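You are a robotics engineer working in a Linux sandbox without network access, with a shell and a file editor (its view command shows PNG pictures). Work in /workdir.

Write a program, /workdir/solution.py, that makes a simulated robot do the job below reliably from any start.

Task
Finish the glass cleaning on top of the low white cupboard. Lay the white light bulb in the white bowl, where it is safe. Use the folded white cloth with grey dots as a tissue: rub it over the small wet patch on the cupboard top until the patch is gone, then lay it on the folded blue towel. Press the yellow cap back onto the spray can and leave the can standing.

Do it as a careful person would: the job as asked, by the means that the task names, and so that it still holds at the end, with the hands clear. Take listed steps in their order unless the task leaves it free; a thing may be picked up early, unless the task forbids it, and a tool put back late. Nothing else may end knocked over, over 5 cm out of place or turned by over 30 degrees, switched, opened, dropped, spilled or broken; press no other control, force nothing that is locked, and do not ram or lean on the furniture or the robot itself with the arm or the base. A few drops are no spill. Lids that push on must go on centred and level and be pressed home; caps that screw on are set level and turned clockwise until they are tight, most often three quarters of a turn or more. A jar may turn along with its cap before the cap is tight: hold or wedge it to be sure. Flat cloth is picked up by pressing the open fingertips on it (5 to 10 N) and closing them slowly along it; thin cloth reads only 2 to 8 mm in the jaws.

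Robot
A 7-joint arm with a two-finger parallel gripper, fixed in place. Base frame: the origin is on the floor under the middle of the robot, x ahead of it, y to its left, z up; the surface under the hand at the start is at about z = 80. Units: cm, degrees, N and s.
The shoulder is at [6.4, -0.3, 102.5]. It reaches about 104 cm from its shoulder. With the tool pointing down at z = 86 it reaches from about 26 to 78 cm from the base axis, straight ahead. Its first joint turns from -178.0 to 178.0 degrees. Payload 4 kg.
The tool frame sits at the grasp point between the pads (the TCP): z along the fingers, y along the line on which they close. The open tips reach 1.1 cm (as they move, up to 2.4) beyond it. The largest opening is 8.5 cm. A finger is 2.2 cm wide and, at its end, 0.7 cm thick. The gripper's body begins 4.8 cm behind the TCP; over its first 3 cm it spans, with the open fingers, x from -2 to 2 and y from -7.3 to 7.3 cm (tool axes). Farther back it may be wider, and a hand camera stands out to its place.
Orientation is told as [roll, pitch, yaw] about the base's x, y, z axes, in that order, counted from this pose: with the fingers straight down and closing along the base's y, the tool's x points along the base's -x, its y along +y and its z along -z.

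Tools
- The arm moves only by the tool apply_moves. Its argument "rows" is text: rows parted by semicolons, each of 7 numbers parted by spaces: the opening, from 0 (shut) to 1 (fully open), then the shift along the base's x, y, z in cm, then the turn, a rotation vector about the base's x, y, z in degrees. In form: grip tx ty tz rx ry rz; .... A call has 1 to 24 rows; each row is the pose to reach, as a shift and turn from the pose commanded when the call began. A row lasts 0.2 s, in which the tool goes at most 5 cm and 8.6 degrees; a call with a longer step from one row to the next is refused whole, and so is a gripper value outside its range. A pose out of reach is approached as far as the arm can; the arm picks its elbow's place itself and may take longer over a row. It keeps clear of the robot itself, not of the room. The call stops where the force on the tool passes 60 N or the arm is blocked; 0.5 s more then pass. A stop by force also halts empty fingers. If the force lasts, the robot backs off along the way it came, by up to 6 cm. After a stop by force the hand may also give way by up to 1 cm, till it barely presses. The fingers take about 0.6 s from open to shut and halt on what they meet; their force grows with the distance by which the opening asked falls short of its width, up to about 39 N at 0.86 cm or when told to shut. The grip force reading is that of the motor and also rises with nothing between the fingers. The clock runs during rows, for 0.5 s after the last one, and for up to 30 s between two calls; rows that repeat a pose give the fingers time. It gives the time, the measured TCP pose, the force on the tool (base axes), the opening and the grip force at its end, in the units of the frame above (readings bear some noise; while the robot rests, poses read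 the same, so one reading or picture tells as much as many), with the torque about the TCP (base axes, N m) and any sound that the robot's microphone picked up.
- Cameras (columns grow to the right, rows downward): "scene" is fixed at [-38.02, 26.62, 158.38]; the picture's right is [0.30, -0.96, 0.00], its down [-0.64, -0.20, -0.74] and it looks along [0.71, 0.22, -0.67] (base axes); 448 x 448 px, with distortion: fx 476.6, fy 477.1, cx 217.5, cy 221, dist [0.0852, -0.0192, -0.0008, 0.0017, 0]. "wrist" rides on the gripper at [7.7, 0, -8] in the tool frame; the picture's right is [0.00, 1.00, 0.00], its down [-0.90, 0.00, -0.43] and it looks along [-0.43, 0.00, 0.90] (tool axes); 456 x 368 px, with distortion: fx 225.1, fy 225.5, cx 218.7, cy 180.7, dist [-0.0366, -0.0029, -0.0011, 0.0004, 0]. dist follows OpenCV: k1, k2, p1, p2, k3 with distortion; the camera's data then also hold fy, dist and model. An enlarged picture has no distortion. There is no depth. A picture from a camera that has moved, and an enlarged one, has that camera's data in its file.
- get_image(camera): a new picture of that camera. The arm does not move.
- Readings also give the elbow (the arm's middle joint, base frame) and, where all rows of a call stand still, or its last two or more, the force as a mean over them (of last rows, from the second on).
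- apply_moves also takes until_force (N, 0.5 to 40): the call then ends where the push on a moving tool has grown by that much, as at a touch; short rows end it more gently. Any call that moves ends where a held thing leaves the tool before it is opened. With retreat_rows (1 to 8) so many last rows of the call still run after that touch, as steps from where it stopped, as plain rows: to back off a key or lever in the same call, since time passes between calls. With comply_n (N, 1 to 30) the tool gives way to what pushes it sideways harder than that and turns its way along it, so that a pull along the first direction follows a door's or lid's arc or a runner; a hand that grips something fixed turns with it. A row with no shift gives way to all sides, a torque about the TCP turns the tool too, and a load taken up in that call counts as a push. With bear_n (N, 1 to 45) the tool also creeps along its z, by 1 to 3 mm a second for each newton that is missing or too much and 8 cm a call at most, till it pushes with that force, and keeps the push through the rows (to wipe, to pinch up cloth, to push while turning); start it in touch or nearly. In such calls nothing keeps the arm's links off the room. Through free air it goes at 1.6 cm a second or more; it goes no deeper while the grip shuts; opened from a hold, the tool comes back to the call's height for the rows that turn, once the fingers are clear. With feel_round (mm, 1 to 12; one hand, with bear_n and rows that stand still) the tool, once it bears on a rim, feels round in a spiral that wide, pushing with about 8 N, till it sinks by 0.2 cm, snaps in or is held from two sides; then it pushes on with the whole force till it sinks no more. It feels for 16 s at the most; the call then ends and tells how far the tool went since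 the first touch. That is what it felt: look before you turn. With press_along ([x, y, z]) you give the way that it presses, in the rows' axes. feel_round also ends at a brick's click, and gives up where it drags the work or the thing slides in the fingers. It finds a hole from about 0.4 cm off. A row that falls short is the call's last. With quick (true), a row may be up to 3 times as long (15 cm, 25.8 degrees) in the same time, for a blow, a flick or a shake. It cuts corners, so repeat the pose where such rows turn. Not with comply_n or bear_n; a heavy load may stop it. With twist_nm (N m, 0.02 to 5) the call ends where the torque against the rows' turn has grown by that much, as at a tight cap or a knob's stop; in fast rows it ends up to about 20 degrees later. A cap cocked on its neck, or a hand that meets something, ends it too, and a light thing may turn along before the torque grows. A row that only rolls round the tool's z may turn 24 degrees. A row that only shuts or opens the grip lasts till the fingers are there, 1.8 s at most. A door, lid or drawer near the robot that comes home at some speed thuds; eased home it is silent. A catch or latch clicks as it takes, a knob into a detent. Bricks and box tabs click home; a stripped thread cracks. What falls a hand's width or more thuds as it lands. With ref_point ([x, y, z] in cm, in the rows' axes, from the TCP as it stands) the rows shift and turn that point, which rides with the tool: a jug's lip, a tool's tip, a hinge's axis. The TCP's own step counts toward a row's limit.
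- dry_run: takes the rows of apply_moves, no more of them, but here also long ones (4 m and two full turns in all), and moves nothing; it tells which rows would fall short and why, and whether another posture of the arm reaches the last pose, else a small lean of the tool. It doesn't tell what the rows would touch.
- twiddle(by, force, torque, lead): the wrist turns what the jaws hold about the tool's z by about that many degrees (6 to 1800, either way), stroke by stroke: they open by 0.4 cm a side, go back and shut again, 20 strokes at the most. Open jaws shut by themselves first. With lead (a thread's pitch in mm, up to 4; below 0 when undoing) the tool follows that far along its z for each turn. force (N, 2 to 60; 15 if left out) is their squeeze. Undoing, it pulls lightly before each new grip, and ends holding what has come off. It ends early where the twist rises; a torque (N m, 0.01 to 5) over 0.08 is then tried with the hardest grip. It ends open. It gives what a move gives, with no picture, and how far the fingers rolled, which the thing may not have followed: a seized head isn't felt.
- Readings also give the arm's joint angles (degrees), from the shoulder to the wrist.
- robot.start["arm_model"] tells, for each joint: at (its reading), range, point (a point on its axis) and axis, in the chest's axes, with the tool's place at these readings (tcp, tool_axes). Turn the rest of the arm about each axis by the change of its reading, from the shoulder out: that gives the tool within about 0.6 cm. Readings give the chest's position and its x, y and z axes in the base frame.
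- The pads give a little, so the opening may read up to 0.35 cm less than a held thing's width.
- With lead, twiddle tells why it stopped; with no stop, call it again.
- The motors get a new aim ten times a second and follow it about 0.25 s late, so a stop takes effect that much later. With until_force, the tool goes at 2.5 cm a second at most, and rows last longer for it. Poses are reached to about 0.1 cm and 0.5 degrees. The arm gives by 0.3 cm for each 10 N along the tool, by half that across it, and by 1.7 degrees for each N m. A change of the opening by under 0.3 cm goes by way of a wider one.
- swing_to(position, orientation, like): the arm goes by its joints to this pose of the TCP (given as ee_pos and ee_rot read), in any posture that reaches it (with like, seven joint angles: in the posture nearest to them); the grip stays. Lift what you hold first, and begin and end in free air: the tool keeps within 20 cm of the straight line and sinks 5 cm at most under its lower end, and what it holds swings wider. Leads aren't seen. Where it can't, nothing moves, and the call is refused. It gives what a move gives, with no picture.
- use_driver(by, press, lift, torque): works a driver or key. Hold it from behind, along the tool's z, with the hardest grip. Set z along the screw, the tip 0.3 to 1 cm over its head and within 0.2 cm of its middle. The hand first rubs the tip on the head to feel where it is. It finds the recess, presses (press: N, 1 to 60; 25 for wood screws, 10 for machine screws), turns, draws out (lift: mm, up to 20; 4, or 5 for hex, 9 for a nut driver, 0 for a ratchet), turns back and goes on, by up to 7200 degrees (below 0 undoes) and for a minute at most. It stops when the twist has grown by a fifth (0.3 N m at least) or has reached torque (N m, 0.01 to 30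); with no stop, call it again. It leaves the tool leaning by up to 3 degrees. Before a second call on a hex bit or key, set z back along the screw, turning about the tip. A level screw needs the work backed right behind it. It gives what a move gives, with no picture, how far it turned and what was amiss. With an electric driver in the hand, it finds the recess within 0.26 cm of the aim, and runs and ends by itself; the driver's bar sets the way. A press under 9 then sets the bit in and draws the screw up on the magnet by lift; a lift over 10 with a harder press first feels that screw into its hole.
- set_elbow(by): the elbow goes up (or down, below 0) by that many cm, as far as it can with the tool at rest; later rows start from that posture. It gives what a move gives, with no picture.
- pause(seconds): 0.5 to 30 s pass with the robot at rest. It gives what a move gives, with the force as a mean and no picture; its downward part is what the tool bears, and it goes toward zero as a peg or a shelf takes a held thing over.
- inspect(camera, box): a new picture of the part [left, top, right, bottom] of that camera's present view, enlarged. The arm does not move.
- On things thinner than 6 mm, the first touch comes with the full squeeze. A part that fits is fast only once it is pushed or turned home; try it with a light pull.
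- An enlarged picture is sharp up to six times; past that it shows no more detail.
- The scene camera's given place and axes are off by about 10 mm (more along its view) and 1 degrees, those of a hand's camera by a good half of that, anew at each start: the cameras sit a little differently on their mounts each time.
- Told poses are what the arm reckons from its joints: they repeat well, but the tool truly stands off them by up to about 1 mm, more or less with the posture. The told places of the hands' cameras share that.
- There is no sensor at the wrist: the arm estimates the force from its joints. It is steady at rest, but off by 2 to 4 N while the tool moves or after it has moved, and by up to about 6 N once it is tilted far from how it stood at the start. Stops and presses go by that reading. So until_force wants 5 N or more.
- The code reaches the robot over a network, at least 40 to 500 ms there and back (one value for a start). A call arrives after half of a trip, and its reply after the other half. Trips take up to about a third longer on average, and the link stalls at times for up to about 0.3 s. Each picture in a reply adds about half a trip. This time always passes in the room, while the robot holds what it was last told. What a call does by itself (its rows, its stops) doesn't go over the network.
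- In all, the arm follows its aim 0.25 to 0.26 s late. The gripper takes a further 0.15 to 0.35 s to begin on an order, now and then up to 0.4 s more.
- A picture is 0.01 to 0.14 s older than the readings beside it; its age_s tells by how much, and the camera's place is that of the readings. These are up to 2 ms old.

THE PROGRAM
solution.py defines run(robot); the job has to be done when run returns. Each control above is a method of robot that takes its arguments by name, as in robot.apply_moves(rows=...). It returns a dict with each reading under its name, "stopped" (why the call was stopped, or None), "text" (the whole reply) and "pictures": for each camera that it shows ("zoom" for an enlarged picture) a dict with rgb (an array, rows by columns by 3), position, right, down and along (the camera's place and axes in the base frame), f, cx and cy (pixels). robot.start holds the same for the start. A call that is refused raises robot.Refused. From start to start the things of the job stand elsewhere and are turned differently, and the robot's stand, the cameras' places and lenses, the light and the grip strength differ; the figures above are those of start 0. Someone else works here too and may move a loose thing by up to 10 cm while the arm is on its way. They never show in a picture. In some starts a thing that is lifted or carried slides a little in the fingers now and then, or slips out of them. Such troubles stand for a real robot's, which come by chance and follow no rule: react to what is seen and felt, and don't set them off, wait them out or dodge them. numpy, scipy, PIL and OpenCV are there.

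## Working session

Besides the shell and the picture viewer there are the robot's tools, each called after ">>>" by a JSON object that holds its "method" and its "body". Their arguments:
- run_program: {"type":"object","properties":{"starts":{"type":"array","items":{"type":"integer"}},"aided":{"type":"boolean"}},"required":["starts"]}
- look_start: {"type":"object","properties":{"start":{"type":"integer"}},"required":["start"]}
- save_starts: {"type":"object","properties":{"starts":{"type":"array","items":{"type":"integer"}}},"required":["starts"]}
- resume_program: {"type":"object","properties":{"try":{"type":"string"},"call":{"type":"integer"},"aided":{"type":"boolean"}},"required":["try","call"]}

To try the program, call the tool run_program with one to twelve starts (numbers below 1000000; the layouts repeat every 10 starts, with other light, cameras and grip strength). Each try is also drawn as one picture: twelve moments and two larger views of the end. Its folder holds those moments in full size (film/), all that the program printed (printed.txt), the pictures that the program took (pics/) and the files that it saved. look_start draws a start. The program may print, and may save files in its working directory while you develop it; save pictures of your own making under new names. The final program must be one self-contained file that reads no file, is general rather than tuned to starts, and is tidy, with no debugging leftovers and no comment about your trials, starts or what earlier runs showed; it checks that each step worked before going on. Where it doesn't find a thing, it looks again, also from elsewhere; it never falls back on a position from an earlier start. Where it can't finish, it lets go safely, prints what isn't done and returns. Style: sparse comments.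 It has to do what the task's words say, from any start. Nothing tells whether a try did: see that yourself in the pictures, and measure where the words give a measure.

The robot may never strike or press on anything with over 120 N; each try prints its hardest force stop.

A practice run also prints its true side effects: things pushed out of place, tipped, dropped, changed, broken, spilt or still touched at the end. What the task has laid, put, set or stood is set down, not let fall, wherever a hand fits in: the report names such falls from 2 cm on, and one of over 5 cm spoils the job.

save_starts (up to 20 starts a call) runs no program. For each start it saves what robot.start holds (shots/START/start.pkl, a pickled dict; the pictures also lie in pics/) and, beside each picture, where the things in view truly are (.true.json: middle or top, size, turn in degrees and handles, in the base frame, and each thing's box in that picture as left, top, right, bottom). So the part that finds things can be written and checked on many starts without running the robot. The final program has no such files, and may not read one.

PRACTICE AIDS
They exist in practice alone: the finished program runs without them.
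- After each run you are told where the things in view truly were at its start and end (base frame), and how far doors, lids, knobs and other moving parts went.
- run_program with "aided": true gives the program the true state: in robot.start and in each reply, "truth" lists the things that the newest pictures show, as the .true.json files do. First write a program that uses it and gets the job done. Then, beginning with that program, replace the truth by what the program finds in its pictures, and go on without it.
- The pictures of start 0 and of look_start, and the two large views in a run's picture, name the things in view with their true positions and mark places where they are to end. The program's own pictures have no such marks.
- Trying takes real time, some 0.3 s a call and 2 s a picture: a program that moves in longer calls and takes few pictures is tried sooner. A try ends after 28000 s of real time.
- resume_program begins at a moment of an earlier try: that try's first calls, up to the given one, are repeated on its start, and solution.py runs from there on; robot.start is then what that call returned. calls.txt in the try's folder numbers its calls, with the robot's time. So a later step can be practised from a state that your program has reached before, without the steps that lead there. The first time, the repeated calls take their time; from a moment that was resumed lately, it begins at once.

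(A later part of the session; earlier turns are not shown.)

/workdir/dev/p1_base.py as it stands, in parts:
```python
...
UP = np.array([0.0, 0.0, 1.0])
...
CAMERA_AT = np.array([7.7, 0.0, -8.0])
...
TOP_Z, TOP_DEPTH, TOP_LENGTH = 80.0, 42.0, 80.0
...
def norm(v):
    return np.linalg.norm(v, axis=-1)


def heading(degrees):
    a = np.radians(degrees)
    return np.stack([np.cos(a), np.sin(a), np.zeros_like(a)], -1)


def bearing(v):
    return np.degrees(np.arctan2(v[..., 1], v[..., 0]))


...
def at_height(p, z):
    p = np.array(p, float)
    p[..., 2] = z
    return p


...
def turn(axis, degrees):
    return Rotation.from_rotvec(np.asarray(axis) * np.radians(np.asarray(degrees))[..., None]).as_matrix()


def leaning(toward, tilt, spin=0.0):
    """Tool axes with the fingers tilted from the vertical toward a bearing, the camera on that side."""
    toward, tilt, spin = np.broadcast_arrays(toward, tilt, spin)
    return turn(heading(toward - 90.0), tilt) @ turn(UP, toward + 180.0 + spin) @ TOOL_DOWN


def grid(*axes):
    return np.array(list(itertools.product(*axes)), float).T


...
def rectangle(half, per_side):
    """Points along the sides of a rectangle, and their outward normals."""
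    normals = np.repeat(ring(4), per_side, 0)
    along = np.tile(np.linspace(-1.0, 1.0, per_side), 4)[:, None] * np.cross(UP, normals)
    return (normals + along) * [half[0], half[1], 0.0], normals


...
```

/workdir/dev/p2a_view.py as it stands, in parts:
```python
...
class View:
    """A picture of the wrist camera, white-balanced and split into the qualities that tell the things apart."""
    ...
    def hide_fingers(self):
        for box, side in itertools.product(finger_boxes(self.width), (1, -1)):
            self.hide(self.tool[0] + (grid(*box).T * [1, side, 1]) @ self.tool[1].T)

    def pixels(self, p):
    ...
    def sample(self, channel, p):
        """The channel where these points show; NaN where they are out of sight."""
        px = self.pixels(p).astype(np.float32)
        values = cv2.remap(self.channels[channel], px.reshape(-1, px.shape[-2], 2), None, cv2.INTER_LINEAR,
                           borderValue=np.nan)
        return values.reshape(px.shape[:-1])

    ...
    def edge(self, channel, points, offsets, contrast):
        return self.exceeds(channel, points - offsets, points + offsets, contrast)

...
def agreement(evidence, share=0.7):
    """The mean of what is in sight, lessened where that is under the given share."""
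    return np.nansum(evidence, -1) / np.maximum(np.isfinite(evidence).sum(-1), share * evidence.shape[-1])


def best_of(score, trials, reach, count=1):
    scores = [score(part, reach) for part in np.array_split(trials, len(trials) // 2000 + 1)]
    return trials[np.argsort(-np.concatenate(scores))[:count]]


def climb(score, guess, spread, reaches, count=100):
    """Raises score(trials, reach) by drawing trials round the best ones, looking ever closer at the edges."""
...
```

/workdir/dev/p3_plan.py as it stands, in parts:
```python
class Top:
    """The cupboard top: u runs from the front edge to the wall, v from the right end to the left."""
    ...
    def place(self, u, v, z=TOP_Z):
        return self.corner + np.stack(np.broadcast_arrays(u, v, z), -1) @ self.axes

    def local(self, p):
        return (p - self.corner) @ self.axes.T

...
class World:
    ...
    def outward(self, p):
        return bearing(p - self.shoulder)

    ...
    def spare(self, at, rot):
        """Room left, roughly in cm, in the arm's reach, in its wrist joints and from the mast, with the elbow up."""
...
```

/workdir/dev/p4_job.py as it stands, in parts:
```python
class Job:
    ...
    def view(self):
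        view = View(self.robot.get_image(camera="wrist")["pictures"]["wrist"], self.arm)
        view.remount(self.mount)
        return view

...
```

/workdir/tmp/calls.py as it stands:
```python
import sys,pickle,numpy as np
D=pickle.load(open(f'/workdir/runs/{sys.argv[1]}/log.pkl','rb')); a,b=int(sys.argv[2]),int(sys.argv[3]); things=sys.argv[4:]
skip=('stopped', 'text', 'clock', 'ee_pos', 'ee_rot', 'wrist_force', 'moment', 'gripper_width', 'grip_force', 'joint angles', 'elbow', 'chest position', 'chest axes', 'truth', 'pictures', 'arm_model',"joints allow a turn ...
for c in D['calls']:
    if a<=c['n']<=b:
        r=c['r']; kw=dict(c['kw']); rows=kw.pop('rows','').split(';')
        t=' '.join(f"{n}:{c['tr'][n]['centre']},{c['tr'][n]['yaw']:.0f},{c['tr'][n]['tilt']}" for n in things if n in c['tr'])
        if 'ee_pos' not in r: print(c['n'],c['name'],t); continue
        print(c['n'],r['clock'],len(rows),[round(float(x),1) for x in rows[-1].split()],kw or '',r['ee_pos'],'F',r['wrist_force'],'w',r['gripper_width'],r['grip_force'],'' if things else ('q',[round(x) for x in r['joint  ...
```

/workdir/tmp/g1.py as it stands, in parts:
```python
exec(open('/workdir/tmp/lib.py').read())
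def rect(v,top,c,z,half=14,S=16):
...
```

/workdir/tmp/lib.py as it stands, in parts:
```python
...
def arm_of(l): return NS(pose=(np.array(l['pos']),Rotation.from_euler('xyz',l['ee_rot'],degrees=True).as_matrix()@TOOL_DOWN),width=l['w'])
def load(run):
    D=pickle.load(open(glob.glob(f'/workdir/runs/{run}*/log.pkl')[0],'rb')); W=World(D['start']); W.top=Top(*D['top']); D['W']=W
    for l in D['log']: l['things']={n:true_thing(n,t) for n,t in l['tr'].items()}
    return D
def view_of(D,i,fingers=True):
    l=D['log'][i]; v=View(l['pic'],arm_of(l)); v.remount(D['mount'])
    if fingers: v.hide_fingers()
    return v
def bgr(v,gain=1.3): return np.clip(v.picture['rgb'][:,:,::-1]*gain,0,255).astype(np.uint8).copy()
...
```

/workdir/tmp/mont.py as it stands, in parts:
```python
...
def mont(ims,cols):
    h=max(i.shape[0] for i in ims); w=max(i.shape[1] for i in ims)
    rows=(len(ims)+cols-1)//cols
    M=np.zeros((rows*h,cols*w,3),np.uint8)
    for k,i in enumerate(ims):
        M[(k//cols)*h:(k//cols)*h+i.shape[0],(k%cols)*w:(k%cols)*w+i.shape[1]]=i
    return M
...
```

View /workdir/tmp/a.png

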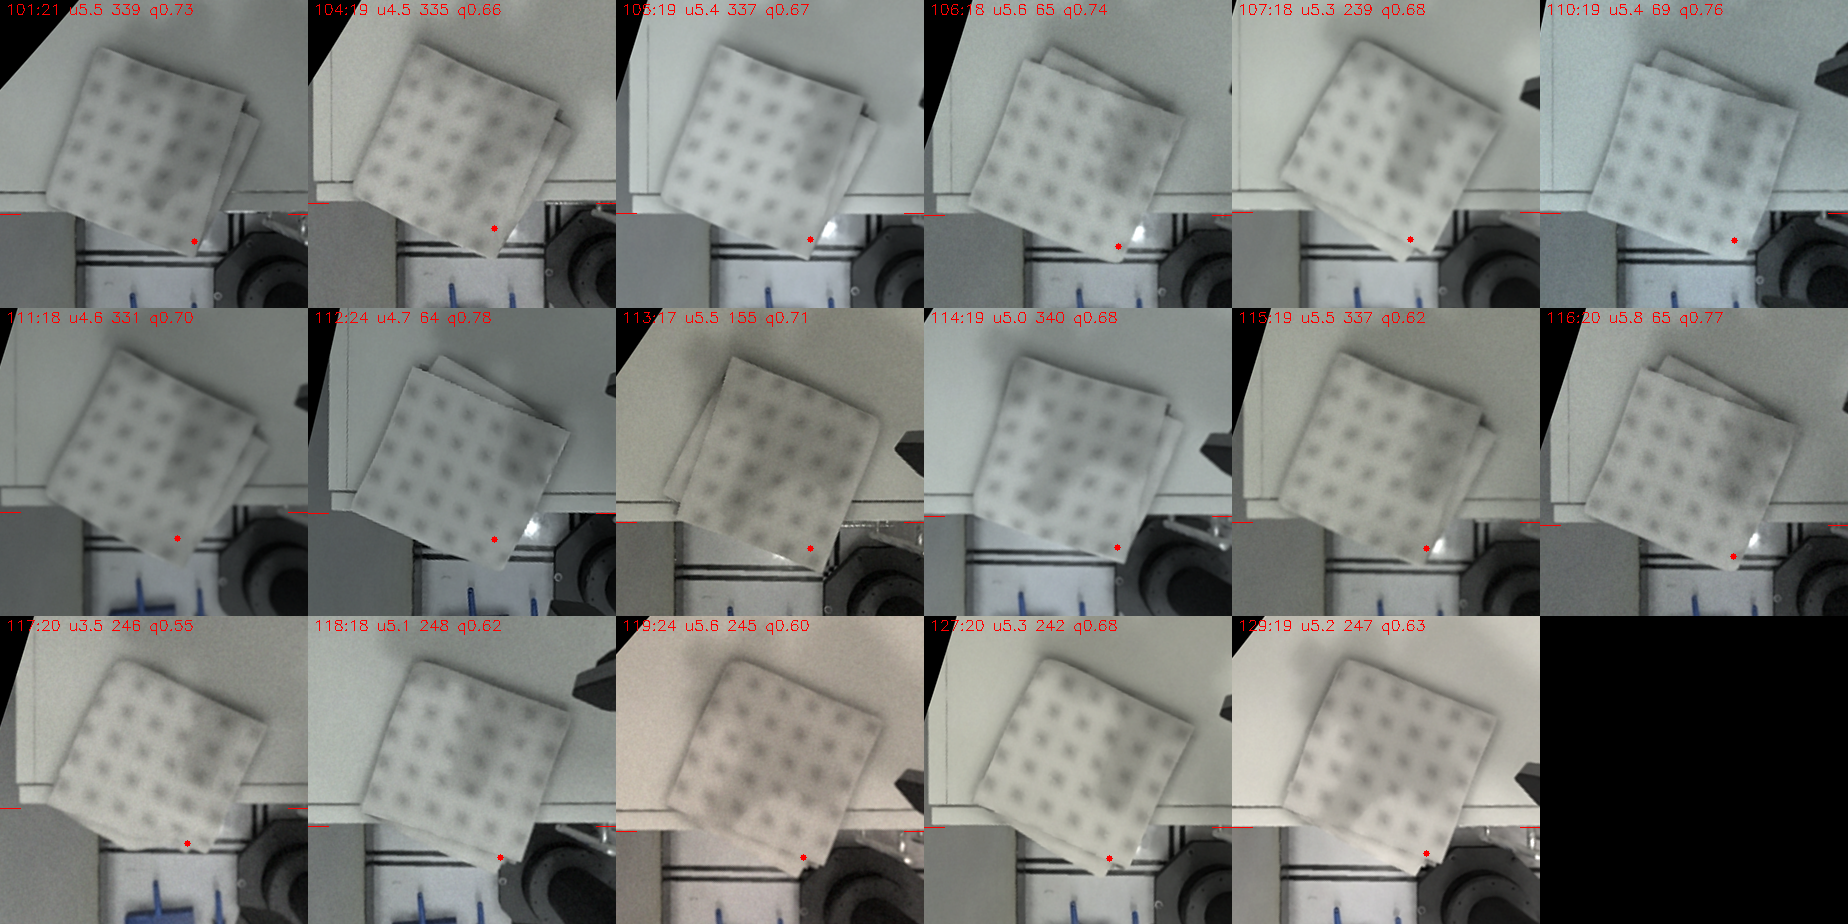

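```bash
cd /workdir && grep -H -E "spot |MOVED|not seen" runs/01[5-9]*/printed.txt runs/02*/printed.txt | grep -v "start113" | cut -c1-200 | head -70; cat runs/021_start112/printed.txt | cut -c1-200 | grep -v refused
```

```text
runs/016_start30/printed.txt:  MOVED cloth [32.4, 29.5, 87.5] 94.0 -> [32.2, 29.5, 86.5] 96.0 0 call 101 hand [25.66, 16.32, 91.69]
runs/016_start34/printed.txt:  MOVED cloth [44.1, 1.7, 88.2] -37.0 -> [43.7, 1.4, 86.5] -33.0 0 call 118 hand [31.84, -4.39, 91.58]
runs/017_start40/printed.txt:  MOVED cloth [32.3, 30.1, 89.0] 98.0 -> [32.1, 29.5, 86.5] 100.0 0 call 102 hand [25.99, 16.41, 91.69]
runs/017_start41/printed.txt:  MOVED cloth [36.8, 32.1, 88.2] 1.0 -> [36.7, 31.9, 86.5] 4.0 0 call 111 hand [30.9, 19.37, 91.63]
runs/017_start42/printed.txt:  MOVED cloth [33.1, 29.0, 88.2] 1.0 -> [32.9, 28.2, 86.5] 4.0 0 call 103 hand [27.18, 16.73, 91.75]
runs/017_start43/printed.txt:  MOVED cloth [33.1, 35.7, 88.0] 175.0 -> [32.5, 35.4, 86.5] -180.0 0 call 111 hand [27.1, 23.85, 91.77]
runs/017_start44/printed.txt:  MOVED cloth [44.6, 1.6, 89.1] 56.0 -> [43.6, 1.3, 86.5] 58.0 0 call 119 hand [30.56, -4.17, 91.27]
runs/017_start45/printed.txt:  MOVED cloth [38.1, 32.3, 89.2] -6.0 -> [37.7, 31.9, 86.5] -6.0 0 call 115 hand [29.02, 19.97, 91.46]
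runs/017_start46/printed.txt:  MOVED cloth [37.0, 33.0, 88.8] 95.0 -> [36.8, 32.4, 86.5] 97.0 0 call 102 hand [30.37, 18.49, 91.45]
runs/017_start47/printed.txt:  MOVED cloth [35.1, 33.4, 88.7] -70.0 -> [35.1, 32.9, 86.5] -69.0 0 call 109 hand [30.4, 19.32, 91.69]
runs/017_start48/printed.txt:  MOVED cloth [34.8, 27.8, 89.1] -17.0 -> [34.5, 27.1, 86.5] -14.0 0 call 116 hand [26.57, 16.49, 91.78]
runs/017_start49/printed.txt:  MOVED cloth [49.0, -3.1, 89.2] -58.0 -> [48.5, -3.2, 86.5] -56.0 0 call 122 hand [34.45, -5.43, 91.42]
runs/018_start50/printed.txt:  spot can pic 4 err 13.9 at [30.4 40.2 80. ] from [29.7 54.1 80. ]
runs/018_start50/printed.txt:  spot can pic 5 err 0.1 at [29.7 53.9 80. ] from [30.4 40.2 80. ]
runs/018_start50/printed.txt:  MOVED cloth [-3.5, 55.5, 80.5] 119.0 -> [-3.5, 56.6, 80.8] 123.0 0 call 97 hand [38.57, 35.04, 116.49]
runs/018_start50/printed.txt:  MOVED cloth [32.6, 28.5, 88.4] 90.0 -> [32.9, 27.6, 86.5] 93.0 0 call 121 hand [26.39, 16.64, 97.72]
runs/018_start53/printed.txt:  MOVED cloth [-0.5, 59.1, 81.7] -157.0 -> [-0.5, 59.0, 80.6] -157.0 1 call 192 hand [-0.33, 48.21, 112.01]
runs/018_start53/printed.txt:  MOVED cloth [33.9, 35.8, 87.9] 180.0 -> [33.6, 34.8, 86.5] -176.0 0 call 210 hand [27.27, 23.63, 97.51]
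runs/019_start101/printed.txt:  spot cloth pic 13 err 0.0 at [12.1 53.9 80. ] from [11. 48. 80.]
runs/019_start104/printed.txt:  spot cloth pic 18 err 0.0 at [ 5.  61.4 80. ] from [ 4.8 66.6 80. ]
runs/019_start107/printed.txt:  spot cloth pic 9 err 0.0 at [15.5 56.8 80. ] from [15. 62. 80.]
runs/021_start112/printed.txt:  spot cloth pic 14 err 0.0 at [14.  59.8 80. ] from [14.4 65.5 80. ]
runs/021_start114/printed.txt:  spot cloth pic 14 err 0.0 at [12.9 53.9 80. ] from [11. 48. 80.]
runs/021_start114/printed.txt:  spot cloth pic 19 err 0.0 at [ 5.  61.7 80. ] from [ 4.6 66.9 80. ]
runs/021_start116/printed.txt:  spot cloth pic 10 err 0.0 at [15.  58.3 80. ] from [14.8 63.6 80. ]
runs/021_start116/printed.txt:  spot cap pic 25 err 0.0 at [37.4 42.1 82.6] from [32.9 36.4 82.6]
runs/021_start117/printed.txt:  spot cloth pic 19 err 0.0 at [ 9.1 60.4 80. ] from [ 5.  65.8 80. ]
runs/021_start127/printed.txt:  spot cloth pic 10 err 0.0 at [15.6 56.8 80. ] from [15.  62.1 80. ]
runs/021_start127/printed.txt:  spot cloth pic 19 err 0.0 at [ 7.1 60.6 80. ] from [ 5.  65.8 80. ]
find_top: the arm cannot swing there
   call 9 ['find_top:918', 'survey_views:898', 'go_above:805', 'travel:759', 'look_out:778', 'swing:772'] [ -1.88  31.46 111.97] 8.53
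find_top ok call 21 pic 9 t 41.7 cpu 17
   {'cap': [32.6, 36.1], 'can': [34.2, 51.3], 'cloth': [11.1, 49.4], 'towel': [11.6, 20.4], 'bulb': [37.4, 75.9], 'bowl': [32.6, 14.9], 'patch': [14.5, 65.9]}
stow_bulb ok call 38 pic 13 t 85.9 cpu 3
  spot cloth pic 14 err 0.0 at [14.  59.8 80. ] from [14.4 65.5 80. ]
wipe ok call 84 pic 20 t 192.1 cpu 3
lay_cloth ok call 128 pic 27 t 298.9 cpu 4
  call 142 snap stopped in row 13: the force on the tool changed by as much  [27.67, 66.73, 99.22] 5.68 
fit_cap ok call 145 pic 31 t 328.2 cpu 1
done
```

```bash
cd /workdir && export OMP_NUM_THREADS=1 && python tmp/calls.py 021_start116 117 136 | cut -c1-230; cat runs/021_start116/calls.txt | sed -n 120,130p | cut -c1-300; python - <<'E'
import pickle
D=pickle.load(open('/workdir/runs/021_start116/log.pkl','rb'))
for c in D['calls']:
    if c['n']==126: print(c['r']['text']); print(c['kw'])
E
```

```text
117 get_image 
118 288.8 8 [1.0, 6.6, 25.5, -9.5, 6.2, -5.0, 11.7]  [37.68, 52.0, 93.87] F [1.2, -1.0, 0.9] w 8.53 0.0 ('q', [61, 29, 3, 96, -4, 28, 4])   
119 get_image 
120 290.6 3 [1.0, 2.0, 3.9, -0.6, 2.1, -0.8, 0.0]  [39.61, 55.92, 93.24] F [-0.2, -0.8, 1.8] w 8.53 0.1 ('q', [60, 34, 3, 89, -4, 27, 4])   
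121 get_image 
122 292.9 5 [1.0, 0.9, 1.4, -7.2, -0.0, -0.2, 0.0]  [40.62, 57.36, 86.02] F [0.2, -0.1, 1.3] w 8.53 0.0 ('q', [60, 42, 2, 90, -4, 18, 5])   
123 295.2 8 [1.0, 0.3, 0.6, -3.1, -0.2, 0.1, 0.1] {'until_force': 8.0} [40.87, 57.98, 82.89] F [-0.1, -1.6, 1.1] w 8.53 0.0 ('q', [60, 46, 1, 90, -5, 15, 5])   
124 297.0 3 [0.5, 0.0, 0.0, 0.0, 0.0, 0.0, 0.0]  [40.88, 57.98, 82.92] F [-0.3, -1.9, 0.5] w 5.63 25.7 ('q', [60, 45, 1, 90, -5, 15, 5])   
125 298.8 5 [0.5, 0.0, 0.0, 4.0, 0.0, 0.0, 0.0]  [40.84, 57.96, 86.87] F [-0.9, -0.6, 0.0] w 5.63 26.1 ('q', [60, 42, 2, 88, -4, 20, 4])   
126 301.1 13 [0.5, -12.9, 7.6, 17.4, 0.0, 0.0, 12.6]  [33.35, 61.99, 95.53] F [-1.1, -1.2, 2.3] w 4.64 0.0 ('q', [70, 35, 5, 82, -2, 32, -2]) stopped in row 7: the held thing left the too  
127 302.7 2 [0.7, 0.0, 0.0, 0.0, 0.0, 0.0, 0.0]  [33.38, 61.88, 95.17] F [-0.7, -1.0, 1.6] w 6.03 0.1 ('q', [70, 36, 5, 83, -2, 32, -2])   
128 306.4 15 [0.7, -1.1, -2.2, 6.3, 0.0, 0.0, 0.0] {'until_force': 12.0} [32.19, 59.69, 101.52] F [-0.3, -0.8, 0.7] w 6.03 0.1 ('q', [71, 29, 5, 82, -1, 40, -3])   
129 308.2 5 [1.0, 5.1, -7.8, -7.6, -1.8, 0.9, -3.4]  [37.41, 51.88, 93.92] F [0.4, -0.4, 0.6] w 8.53 0.2 ('q', [60, 29, 2, 96, -4, 27, 4])   
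130 get_image 
131 310.2 4 [1.0, 0.9, 11.0, -1.0, 6.5, -4.3, -6.7]  [38.24, 62.85, 92.92] F [1.1, -0.9, 0.9] w 8.53 0.1 ('q', [74, 39, 14, 84, -2, 23, -12])   
132 get_image 
133 312.5 5 [1.0, 1.3, 1.6, -7.0, 0.5, 0.0, 0.2]  [39.54, 64.4, 85.9] F [0.7, -0.7, 1.0] w 8.53 0.0 ('q', [72, 47, 12, 84, -2, 14, -12])   
134 314.9 8 [1.0, 0.5, 0.8, -3.0, -0.5, -0.0, -0.0] {'until_force': 8.0} [40.07, 65.21, 82.96] F [1.1, -0.8, 2.5] w 8.53 0.0 ('q', [72, 51, 12, 82, -2, 13, -12])   
135 316.9 3 [0.5, 0.0, 0.0, 0.0, 0.0, 0.0, 0.0]  [40.07, 65.18, 82.98] F [1.0, -0.8, 1.5] w 7.31 28.2 ('q', [72, 51, 12, 82, -2, 13, -12])   
136 318.4 2 [1.0, 0.0, 0.0, 0.0, 0.0, 0.0, 0.0]  [40.07, 65.21, 82.91] F [1.0, -0.3, 2.0] w 8.53 0.1 ('q', [72, 51, 12, 82, -2, 13, -12])   
120 290.6 s apply_moves
121 290.9 s get_image
122 292.9 s apply_moves
123 295.2 s apply_moves
124 297.0 s apply_moves
125 298.8 s apply_moves
126 301.1 s apply_moves
127 302.7 s apply_moves
128 306.4 s apply_moves
129 308.2 s apply_moves
130 308.4 s get_image
clock: 301.1
ee_pos: [33.35, 61.99, 95.53]
ee_rot: [-0.1, 30.3, -117.3]
wrist_force: [-1.1, -1.2, 2.3]
moment: [0.11, 0.13, 0.18]
gripper_width: 4.64
grip_force: 0.0
joint angles: [70.1, 35.2, 5.2, 82.5, -2.1, 32.1, -2.5]
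elbow: [14.79, 22.7, 136.8]
joints allow a turn about the tool's z of: [210.0, -220.0]
chest position: [-0.02, -0.01, 102.48]
chest axes: [[1.0, 0.0, 0.0001], [0.0, 1.0, 0.0001], [-0.0001, -0.0001, 1.0]]
stopped in row 7: the held thing left the tool; the commanded pose is now the measured one
{'rows': '0.541 -1.387 0.718 1.446 -0.000 0.000 0.424; 0.541 -2.774 1.436 2.891 -0.000 -0.000 0.849; 0.541 -4.161 2.154 4.337 0.000 0.000 1.273; 0.541 -5.548 2.871 5.783 -0.000 0.000 1.697; 0.541 -6.936 3.589 7.228 -0.000 -0.000 2.121; 0.541 -7.924 4.175 9.250 0.000 0.000 4.541; 0.541 -8.912 4.761 11.272 -0.000 0.000 6.960; 0.541 -9.900 5.346 13.293 0.000 0.000 9.380; 0.541 -11.353 5.454 14.625 -0.000 -0.000 10.457; 0.541 -12.805 5.562 15.957 0.000 -0.000 11.534; 0.541 -14.258 5.670 17.289 0.000 0.000 12.612; 0.541 -12.891 7.644 17.450 0.000 0.000 12.612; 0.541 -12.891 7.644 17.450 0.000 0.000 12.612'}
```

```bash
cd /workdir && export OMP_NUM_THREADS=1 && cat > tmp/g3.py <<'E'
exec(open('/workdir/tmp/lib.py').read())
ims=[]
for a in sys.argv[3:]:
    run,_,idx=a.partition(':'); D=load(run)
    for i in [j for x in idx.split(',') for j in (range(int(x.split('-')[0]),int(x.split('-')[-1])+1))]:
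        if i>=len(D['log']): continue
        l=D['log'][i]; v=view_of(D,i)
        f=max([f for f in l['fits'] if f[0]=='cap'],key=lambda f:f[-1],default=None)
        if f is None: continue
        x,y=v.pixels(f[4]); im=cv2.getRectSubPix(bgr(v),(100,100),(float(x),float(y))); im=cv2.resize(im,None,fx=3,fy=3,interpolation=cv2.INTER_CUBIC)
        cv2.putText(im,f"{run[-3:]}:{i} {D['W'].top.local(f[4]).round(1)} q{f[-1]:.2f}",(5,14),0,0.5,(0,0,255),1); ims.append(im)
cv2.imwrite(sys.argv[1],mont(ims,int(sys.argv[2])))
E
python tmp/g3.py tmp/a.png 6 021_start116:2-4,23-45
```

```text
(no output)
```

View /workdir/tmp/a.png

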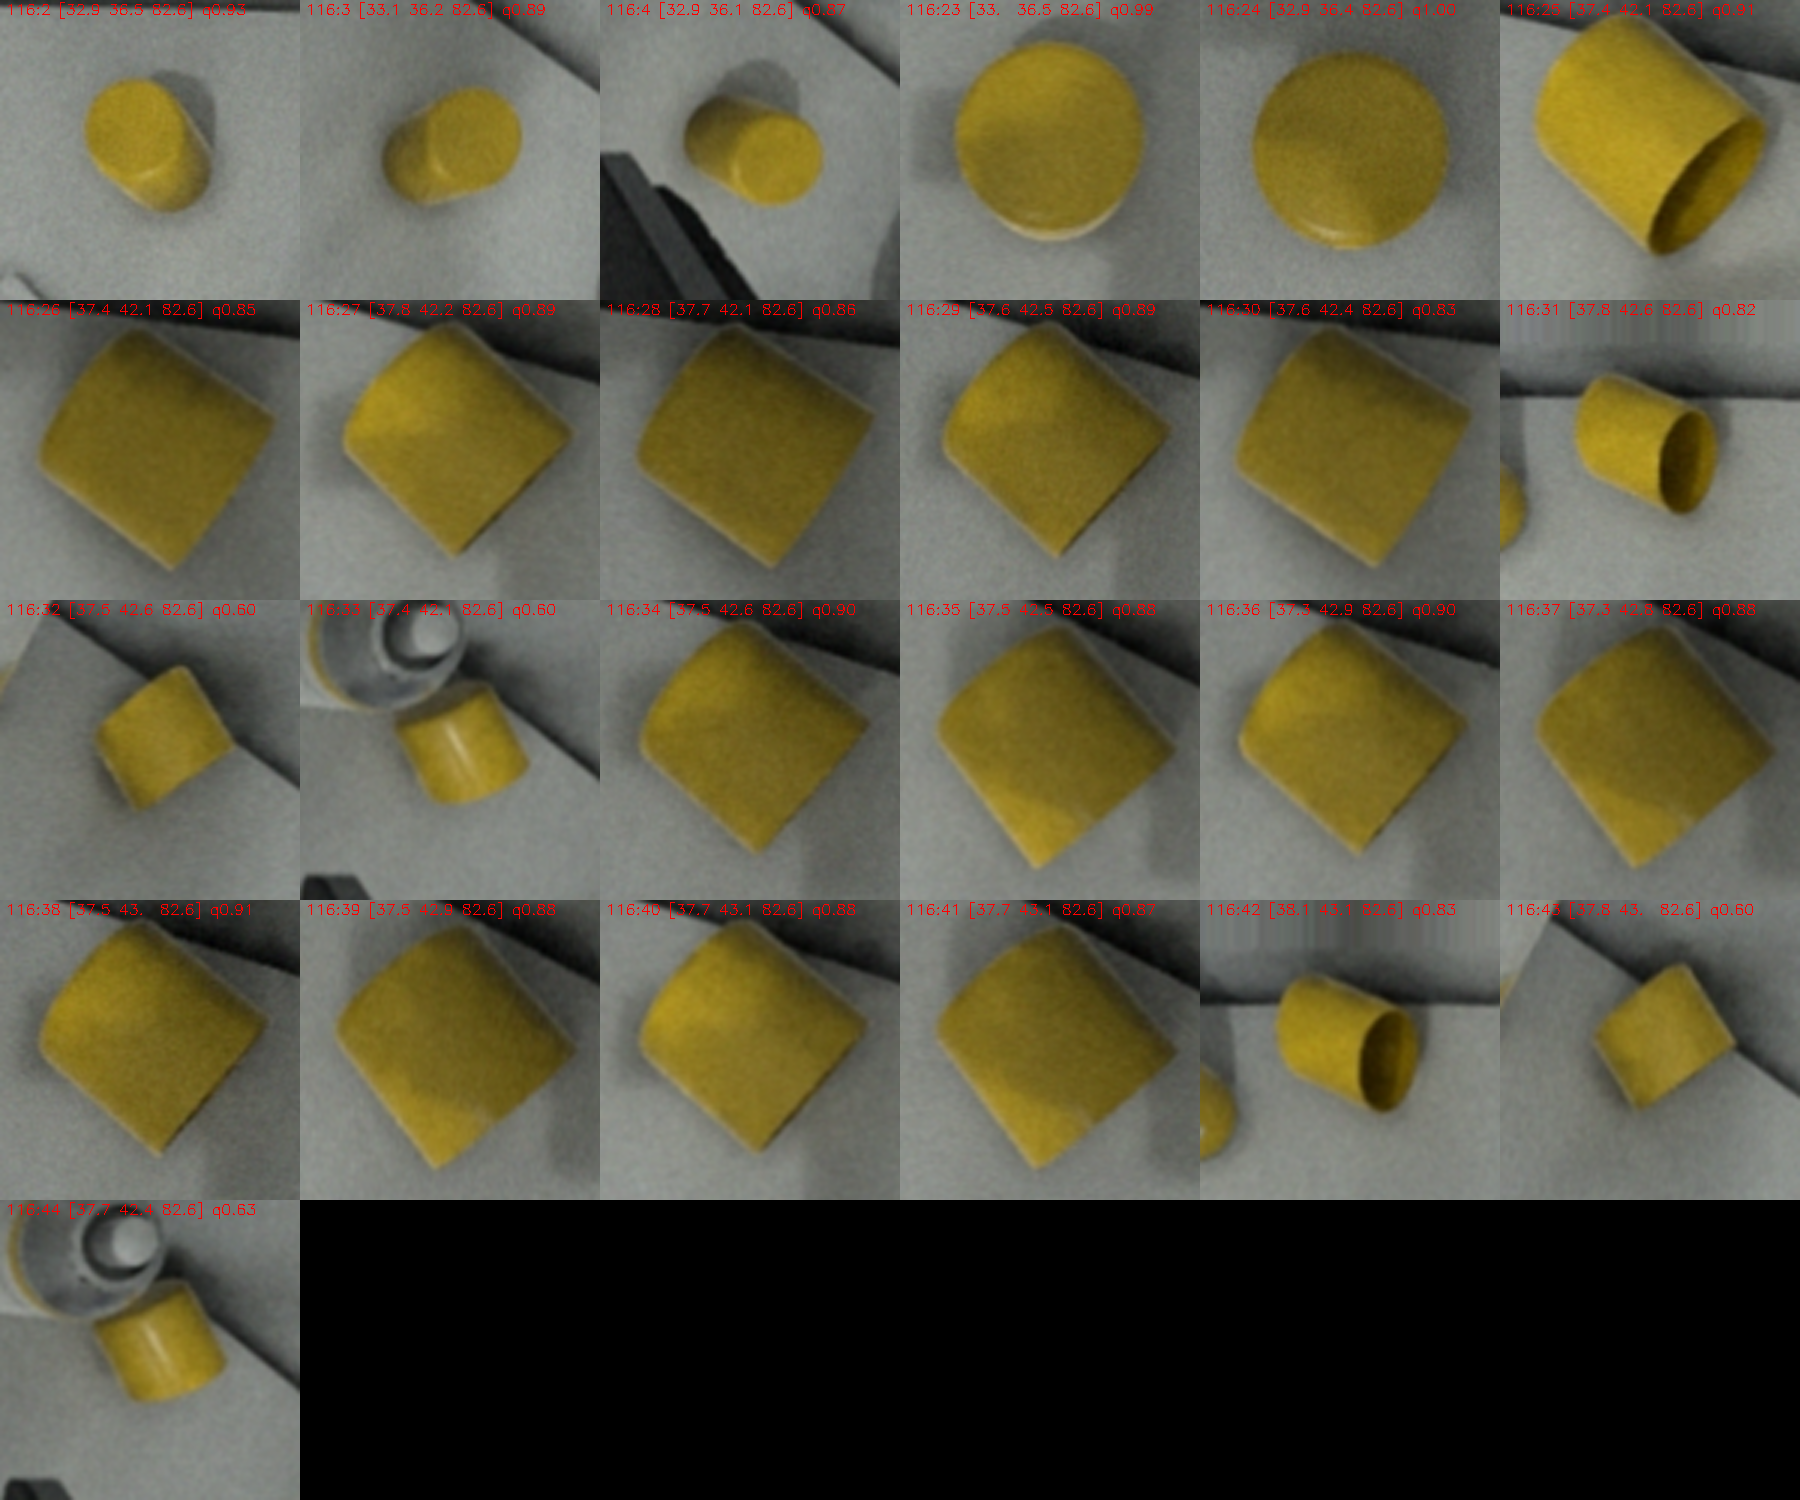

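```bash
cd /workdir && export OMP_NUM_THREADS=1 && grep -v refused runs/021_start119/printed.txt | cut -c1-200; python tmp/calls.py 021_start119 10 48 | cut -c1-200; cat > tmp/g4.py <<'E'
exec(open('/workdir/tmp/lib.py').read())
for d in sorted(glob.glob('runs/021_*')+glob.glob('runs/019_*')):
    run=d.split('/')[-1]; D=load(run); W=D['W']; scene=D['start']['pictures']['scene']
    ahead = W.outward(scene["position"] + scene["along"] * (TOP_Z - scene["position"][2]) / scene["along"][2])
    sp=[]
    for t in (60,70,75,80,85,90):
        rot=leaning(t,26.0); cam=at_height(W.shoulder+51*heading(t),TOP_Z+47); sp.append(float(W.spare(cam-rot@CAMERA_AT,rot)))
    print(run,'ahead %.0f'%ahead,'angle %.1f'%W.top.angle,'mid %.0f'%W.outward(W.top.place(21,40)),W.top.local(W.shoulder).round(1),np.round(sp,1),[round(float(W.outward(D['log'][i]['pos']))) for i in (0,1)])
E
python tmp/g4.py
```

```text
find_top ok call 10 pic 5 t 22.2 cpu 13
   {'cap': [32.9, 36.4], 'can': [31.2, 53.8], 'cloth': [10.6, 46.7], 'towel': [12.2, 20.5], 'bulb': [39.3, 76.5], 'bowl': [33.3, 15.2], 'patch': [14.6, 66.1]}
stow_bulb: missed the bulb
   call 17 ['stow_bulb:1044', 'hold:825'] [76.08 51.98 83.38] 6.45
stow_bulb: missed the bulb
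   call 26 ['stow_bulb:1044', 'hold:825'] [76.13 52.31 83.44] 6.37
stow_bulb: missed the bulb
   call 35 ['stow_bulb:1044', 'hold:825'] [75.95 52.64 83.36] 6.47
stow_bulb ok call 54 pic 15 t 132.5 cpu 10
wipe ok call 101 pic 22 t 247.3 cpu 3
lay_cloth ok call 130 pic 27 t 337.8 cpu 3
  call 144 snap stopped in row 12: the force on the tool changed by as much  [68.72, 29.47, 99.36] 5.67 
fit_cap ok call 147 pic 31 t 372.7 cpu 1
done
10 get_image 
11 36.0 7 [1.0, 11.6, 10.3, -17.7, 4.5, -6.3, 0.9]  [70.96, 47.94, 94.11] F [-0.1, 0.6, 0.9] w 8.53 0.1 ('q', [37, 56, 1, 41, -2, 54, 2])   
12 get_image 
13 40.4 4 [1.0, -0.9, 1.5, -3.1, 5.8, -10.7, -15.3]  [70.0, 49.53, 91.09] F [-3.0, -0.3, 0.9] w 8.53 0.1 ('q', [51, 53, 18, 62, 2, 28, -25])   
14 get_image 
15 43.3 5 [1.0, 3.8, 1.5, -4.7, -0.0, 0.2, 0.4]  [73.78, 50.99, 86.43] F [-2.1, -1.3, -1.2] w 8.53 0.0 ('q', [48, 62, 16, 52, 1, 29, -23])   
16 46.0 9 [1.0, 2.4, 1.0, -3.1, 0.2, 0.1, 0.1] {'until_force': 8.0} [76.13, 51.95, 83.39] F [-2.8, -0.2, 1.2] w 8.53 0.1 ('q', [46, 68, 15, 44, 0, 31, -23])   
17 48.2 4 [0.6, 0.0, 0.0, 0.0, 0.0, 0.0, 0.0]  [76.08, 51.98, 83.38] F [-2.4, -1.6, -1.2] w 6.45 37.4 ('q', [45, 68, 15, 44, 0, 31, -23])   
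18 49.9 2 [0.9, 0.0, 0.0, 0.0, 0.0, 0.0, 0.0]  [76.18, 51.96, 83.37] F [-1.9, -0.8, -1.2] w 7.88 0.0 ('q', [45, 68, 15, 44, 0, 31, -23])   
19 53.9 15 [0.9, -3.0, -1.2, 5.8, 0.0, 0.0, 0.0] {'until_force': 12.0} [73.18, 50.76, 89.2] F [-2.2, 0.8, 0.5] w 7.88 0.1 ('q', [47, 59, 15, 53, 1, 31, -23])   
20 55.7 4 [1.0, -2.3, -2.9, 5.0, -6.2, 10.2, 14.9]  [70.86, 47.85, 94.19] F [-2.3, 0.7, 0.3] w 8.53 0.1 ('q', [36, 56, 1, 42, -1, 53, 1])   
21 get_image 
22 59.3 4 [1.0, -0.8, 2.0, -3.2, 5.7, -10.3, -14.6]  [70.01, 49.85, 91.06] F [-0.7, -0.9, 1.3] w 8.53 0.0 ('q', [50, 53, 16, 61, 3, 29, -24])   
23 get_image 
24 62.1 5 [1.0, 3.7, 1.5, -4.6, 0.2, -0.3, -0.3]  [73.67, 51.31, 86.35] F [-1.4, 0.1, 1.4] w 8.53 0.1 ('q', [47, 62, 15, 52, 2, 29, -24])   
25 64.9 9 [1.0, 2.4, 1.0, -3.0, -0.0, 0.1, 0.1] {'until_force': 8.0} [76.13, 52.31, 83.4] F [-1.0, 0.4, 0.3] w 8.53 0.2 ('q', [46, 68, 15, 43, 1, 32, -24])   
26 67.5 4 [0.6, 0.0, 0.0, 0.0, 0.0, 0.0, 0.0]  [76.13, 52.31, 83.44] F [-2.3, 1.2, 1.1] w 6.37 37.2 ('q', [46, 68, 15, 43, 1, 32, -24])   
27 69.3 2 [0.9, 0.0, 0.0, 0.0, 0.0, 0.0, 0.0]  [76.1, 52.3, 83.36] F [-2.9, -0.6, 1.1] w 7.85 0.0 ('q', [46, 68, 15, 43, 1, 31, -24])   
28 73.3 15 [0.9, -3.0, -1.2, 5.8, 0.0, 0.0, 0.0] {'until_force': 12.0} [73.1, 51.15, 89.25] F [-0.9, -1.3, 1.0] w 7.85 0.0 ('q', [48, 59, 15, 53, 2, 31, -24])   
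29 75.1 4 [1.0, -2.3, -3.0, 5.0, -6.0, 10.7, 15.0]  [70.78, 48.09, 94.25] F [-2.0, -0.8, 0.8] w 8.53 0.1 ('q', [37, 56, 0, 41, 0, 54, 1])   
30 get_image 
31 78.6 4 [1.0, -0.8, 2.1, -3.2, 6.1, -10.5, -14.7]  [69.99, 50.28, 91.01] F [-1.0, -0.9, 1.8] w 8.53 0.1 ('q', [50, 54, 16, 61, 3, 29, -25])   
32 get_image 
33 81.3 4 [1.0, 3.6, 1.4, -4.6, 0.0, -0.1, -0.2]  [73.59, 51.61, 86.37] F [-1.3, 0.9, 1.3] w 8.53 0.0 ('q', [48, 62, 15, 52, 3, 30, -25])   
34 84.1 9 [1.0, 2.4, 1.0, -3.0, -0.0, 0.1, 0.3] {'until_force': 8.0} [75.97, 52.65, 83.4] F [-1.4, 0.3, 1.2] w 8.53 0.1 ('q', [46, 68, 14, 43, 2, 32, -24])   
35 86.5 4 [0.6, 0.0, 0.0, 0.0, 0.0, 0.0, 0.0]  [75.95, 52.64, 83.36] F [-1.6, -0.2, -1.5] w 6.47 37.9 ('q', [46, 68, 14, 43, 2, 32, -24])   
36 88.4 2 [0.9, 0.0, 0.0, 0.0, 0.0, 0.0, 0.0]  [75.95, 52.64, 83.36] F [-1.6, -0.1, -1.2] w 7.93 0.0 ('q', [46, 68, 14, 43, 2, 32, -24])   
37 92.5 15 [0.9, -3.0, -1.2, 5.8, 0.0, 0.0, 0.0] {'until_force': 12.0} [72.96, 51.4, 89.18] F [-1.3, 0.0, 0.3] w 7.93 0.1 ('q', [48, 59, 14, 53, 3, 31, -24])   
38 94.3 4 [1.0, -2.3, -2.9, 5.0, -6.0, 10.7, 14.8]  [70.7, 48.53, 94.22] F [-2.2, 0.1, 0.9] w 8.53 0.0 ('q', [36, 57, 0, 41, 0, 55, 1])   
39 get_image 
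40 97.5 3 [1.0, -0.3, 2.3, -2.6, -1.1, -8.8, -6.3]  [70.44, 50.89, 91.58] F [-1.4, -0.4, 0.5] w 8.53 0.1 ('q', [46, 56, 10, 50, 6, 41, -14])   
41 get_image 
42 100.4 4 [1.0, 3.2, 1.2, -4.9, -0.1, -0.1, 0.4]  [73.63, 51.99, 86.65] F [-1.6, 1.4, 0.7] w 8.53 0.1 ('q', [44, 65, 9, 41, 5, 42, -13])   
43 103.3 10 [1.0, 2.1, 1.0, -3.3, 0.1, -0.2, -0.2] {'until_force': 8.0} [75.73, 53.05, 83.44] F [-2.9, -0.2, 1.0] w 8.53 0.0 ('q', [43, 72, 8, 31, 5, 45, -12])   
44 105.8 4 [0.6, 0.0, 0.0, 0.0, 0.0, 0.0, 0.0]  [75.7, 53.04, 83.46] F [-2.5, -1.0, 1.1] w 6.03 37.1 ('q', [43, 71, 9, 32, 5, 44, -12])   
45 107.9 5 [0.6, -0.5, -0.2, 2.3, 0.1, 0.3, -0.2]  [75.16, 52.91, 85.73] F [-0.2, 0.5, -0.7] w 6.03 37.1 ('q', [43, 69, 8, 33, 5, 45, -12])   
46 115.3 24 [0.6, -15.9, -43.6, 9.3, 3.8, 3.5, -2.3]  [59.28, 9.32, 95.09] F [-3.2, 0.7, 0.2] w 6.03 37.2 ('q', [-19, 23, -28, 110, -7, 18, 30])   
47 118.2 10 [0.6, 12.1, -17.3, -0.4, 6.3, 5.8, -3.8]  [71.36, -8.1, 94.61] F [-3.0, 0.8, 0.8] w 6.03 36.9 ('q', [-33, 43, -27, 75, -9, 45, 44])   
48 get_image 
019_start101 ahead 73 angle 45.0 mid 66 [-32.9  19.4 102.5] [ 4.8  3.2  2.5  1.7  1.  -0. ] [73, 48]
019_start102 ahead 59 angle 134.9 mid 100 [-22.5  70.7 102.5] [ 4.7  3.1  2.4  1.6  0.9 -0.1] [59, 87]
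019_start104 ahead 41 angle -0.1 mid 24 [-25.6  19.  102.5] [4.7 3.3 2.5 1.8 1.  0.1] [41, 40]
019_start105 ahead 81 angle 45.3 mid 66 [-33.2  19.5 102.5] [4.7 3.3 2.6 1.8 1.1 0.1] [81, 61]
019_start106 ahead 82 angle 45.2 mid 66 [-32.7  20.  102.5] [4.6 3.3 2.6 1.8 1.1 0.1] [82, 81]
019_start107 ahead 55 angle 44.9 mid 66 [-33.   19.4 102.5] [ 4.6  3.1  2.3  1.5  0.8 -0.2] [55, 86]
021_start110 ahead 57 angle 44.9 mid 68 [-27.4  19.1 102.5] [4.7 3.3 2.5 1.7 1.  0. ] [72, 42]
021_start111 ahead 80 angle 44.8 mid 66 [-31.9  19.6 102.5] [4.6 3.3 2.6 1.8 1.1 0.1] [95, 65]
021_start112 ahead 87 angle 45.5 mid 68 [-28.3  19.6 102.5] [4.7 3.3 2.5 1.7 1.  0. ] [77, 72]
021_start113 ahead 84 angle 44.9 mid 70 [-32.4  14.6 102.5] [4.6 3.3 2.5 1.8 1.  0.1] [87, 69]
021_start114 ahead 40 angle -0.0 mid 24 [-26.4  18.6 102.4] [ 4.3  2.8  2.   1.2  0.5 -0.5] [55, 25]
021_start115 ahead 77 angle 45.0 mid 66 [-32.2  19.6 102.5] [4.6 3.3 2.5 1.8 1.  0.1] [92, 62]
021_start116 ahead 81 angle 44.9 mid 66 [-32.7  19.5 102.5] [4.7 3.3 2.5 1.7 1.  0. ] [84, 66]
021_start117 ahead 80 angle 45.2 mid 66 [-32.6  19.5 102.5] [4.8 3.3 2.5 1.8 1.  0. ] [83, 64]
021_start118 ahead 82 angle 44.8 mid 68 [-27.6  19.3 102.5] [4.7 3.3 2.5 1.8 1.  0.1] [85, 67]
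021_start119 ahead 34 angle -0.1 mid 17 [-31.2  23.7 102.5] [ 4.6  3.   2.2  1.5  0.7 -0.3] [49, 19]
021_start127 ahead 77 angle 45.2 mid 66 [-32.9  19.8 102.5] [4.7 3.3 2.6 1.8 1.  0.1] [80, 62]
021_start129 ahead 28 angle -0.1 mid 17 [-31.3  23.5 102.5] [ 4.5  2.9  2.2  1.4  0.7 -0.3] [43, 13]
```

```bash
cd /workdir && export OMP_NUM_THREADS=1 && cat > tmp/g5.py <<'E'
exec(open('/workdir/tmp/lib.py').read())
def find_top2(views, shoulder, wt):
    half = np.array([TOP_DEPTH, TOP_LENGTH, 0.0]) / 2
    outline, normals = rectangle(half, 14)
    inside = grid(np.linspace(-0.8, 0.8, 4), np.linspace(-0.9, 0.9, 8), [0.0]).T * half
    def score(trials, reach):
        axes = np.swapaxes(turn(UP, trials[:, 0]), 1, 2)
        def placed(p): return at_height(shoulder + (p + half - np.pad(trials[:, None, 1:], [(0, 0), (0, 0), (0, 1)])) @ axes, TOP_Z)
        e = agreement(np.hstack([view.edge("light", placed(outline), reach * normals @ axes, 0.15) for view in views]), 0.5)
        a = agreement(np.hstack([view.sample("plain", placed(inside)) for view in views]), 0.8)
        return (1-wt)*e + wt*a
    ahead = bearing(np.mean([view.at for view in views], 0) - shoulder)
    trials = grid(ahead + np.arange(-75.0, 76.0, 3.0), np.arange(-45.0, -8.0, 1.5), np.arange(0.0, 81.0, 2.0)).T
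    fits = [climb(score, guess, [1.5, 1.0, 1.5], [1.2] * 3 + [0.8] * 3 + [0.5] * 6) for guess in best_of(score, trials, 1.5, 6)]
    (turned, u, v), quality = max(fits, key=lambda fit: fit[1])
    return Top(shoulder - u * heading(turned) - v * heading(turned + 90.0), turned), quality
ims=[]
for d in sorted(glob.glob('runs/021_*')+glob.glob('runs/019_*')):
    run=d.split('/')[-1]; D=load(run); W=D['W']; out=[]
    for i in (0,1):
        l=D['log'][i]; v=View(l['pic'],arm_of(l))
        L=v.raw['light']; v.raw['plain']=np.tanh((ndimage.minimum_filter(L,15)-0.55)/0.2); v.hide_fingers()
        if i==0 and len(ims)<12: ims+= [bgr(v),cv2.cvtColor((np.nan_to_num(v.channels['plain'])*127+127).astype(np.uint8),cv2.COLOR_GRAY2BGR)]
        for wt in (0,0.4):
            t,q=find_top2([v],W.shoulder,wt); out.append('%5.1f %5.1f q%.2f |'%(t.angle,norm(t.corner-W.top.corner),q))
    print(run,*out,flush=True)
cv2.imwrite('tmp/a.png',mont(ims,4))
E
python tmp/g5.py
```

```text
019_start101  44.4   0.8 q0.70 |  44.3   0.8 q0.65 |  44.4   0.5 q0.66 |  44.4   0.5 q0.56 |
019_start102  44.8  58.7 q0.73 |  45.0  58.5 q0.59 |  45.1  58.5 q0.95 |  45.6  58.5 q0.84 |
019_start104   0.2   0.3 q0.91 |   0.2   0.5 q0.83 |  -0.0   0.3 q0.95 |  -0.0   0.3 q0.77 |
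019_start105  44.1   1.6 q0.64 |  44.2   1.4 q0.66 | 133.5  55.1 q0.62 | 133.5  55.2 q0.61 |
019_start106  45.4   0.8 q0.78 |  45.5   1.2 q0.75 |  45.5   1.0 q0.88 |  45.6   1.2 q0.69 |
019_start107  44.3   1.2 q0.57 |  44.3   1.2 q0.54 |  43.6   1.8 q0.83 |  43.9   1.5 q0.72 |
021_start110 135.3  56.9 q0.69 |  45.0   0.8 q0.60 |  44.1  10.1 q0.55 |  44.7   0.6 q0.47 |
021_start111  45.7   0.8 q0.87 |  45.9   1.1 q0.79 |  44.8   0.7 q0.72 |  45.0   0.4 q0.68 |
021_start112 134.2  56.0 q0.50 |  44.1   1.7 q0.57 |  44.0   1.5 q0.52 | 134.4  56.7 q0.53 |
021_start113  44.3   1.0 q0.76 |  45.9   1.1 q0.68 |  44.3   0.5 q0.80 |  44.6   0.4 q0.68 |
021_start114   0.3   0.9 q0.88 |   0.5   0.9 q0.78 |   0.3   0.6 q0.70 |  90.1  56.2 q0.65 |
021_start115  45.1   0.8 q0.88 |  45.4   1.2 q0.79 |  44.3   0.6 q0.72 |  44.1   0.8 q0.65 |
021_start116  45.2   0.7 q0.77 |  46.1   1.7 q0.74 |  45.1   0.6 q0.76 |  45.1   0.6 q0.68 |
021_start117  44.1   0.8 q0.66 |  45.6   0.9 q0.65 | 135.2  56.6 q0.67 | 134.7  56.4 q0.70 |
021_start118  46.0   1.5 q0.89 |  46.0   1.5 q0.84 |  46.0   1.3 q0.78 |  46.2   1.6 q0.73 |
021_start119   0.3   0.4 q0.86 |   0.4   0.3 q0.76 |   0.8   0.7 q0.66 |   0.9   0.7 q0.65 |
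021_start127  45.5   0.7 q0.67 |  45.5   0.7 q0.68 | 135.1  56.1 q0.68 | 135.3  56.4 q0.68 |
021_start129  -0.5   0.9 q0.91 |  -0.2   0.6 q0.80 |  -0.4   1.1 q0.75 |  -0.5   1.1 q0.66 |
```

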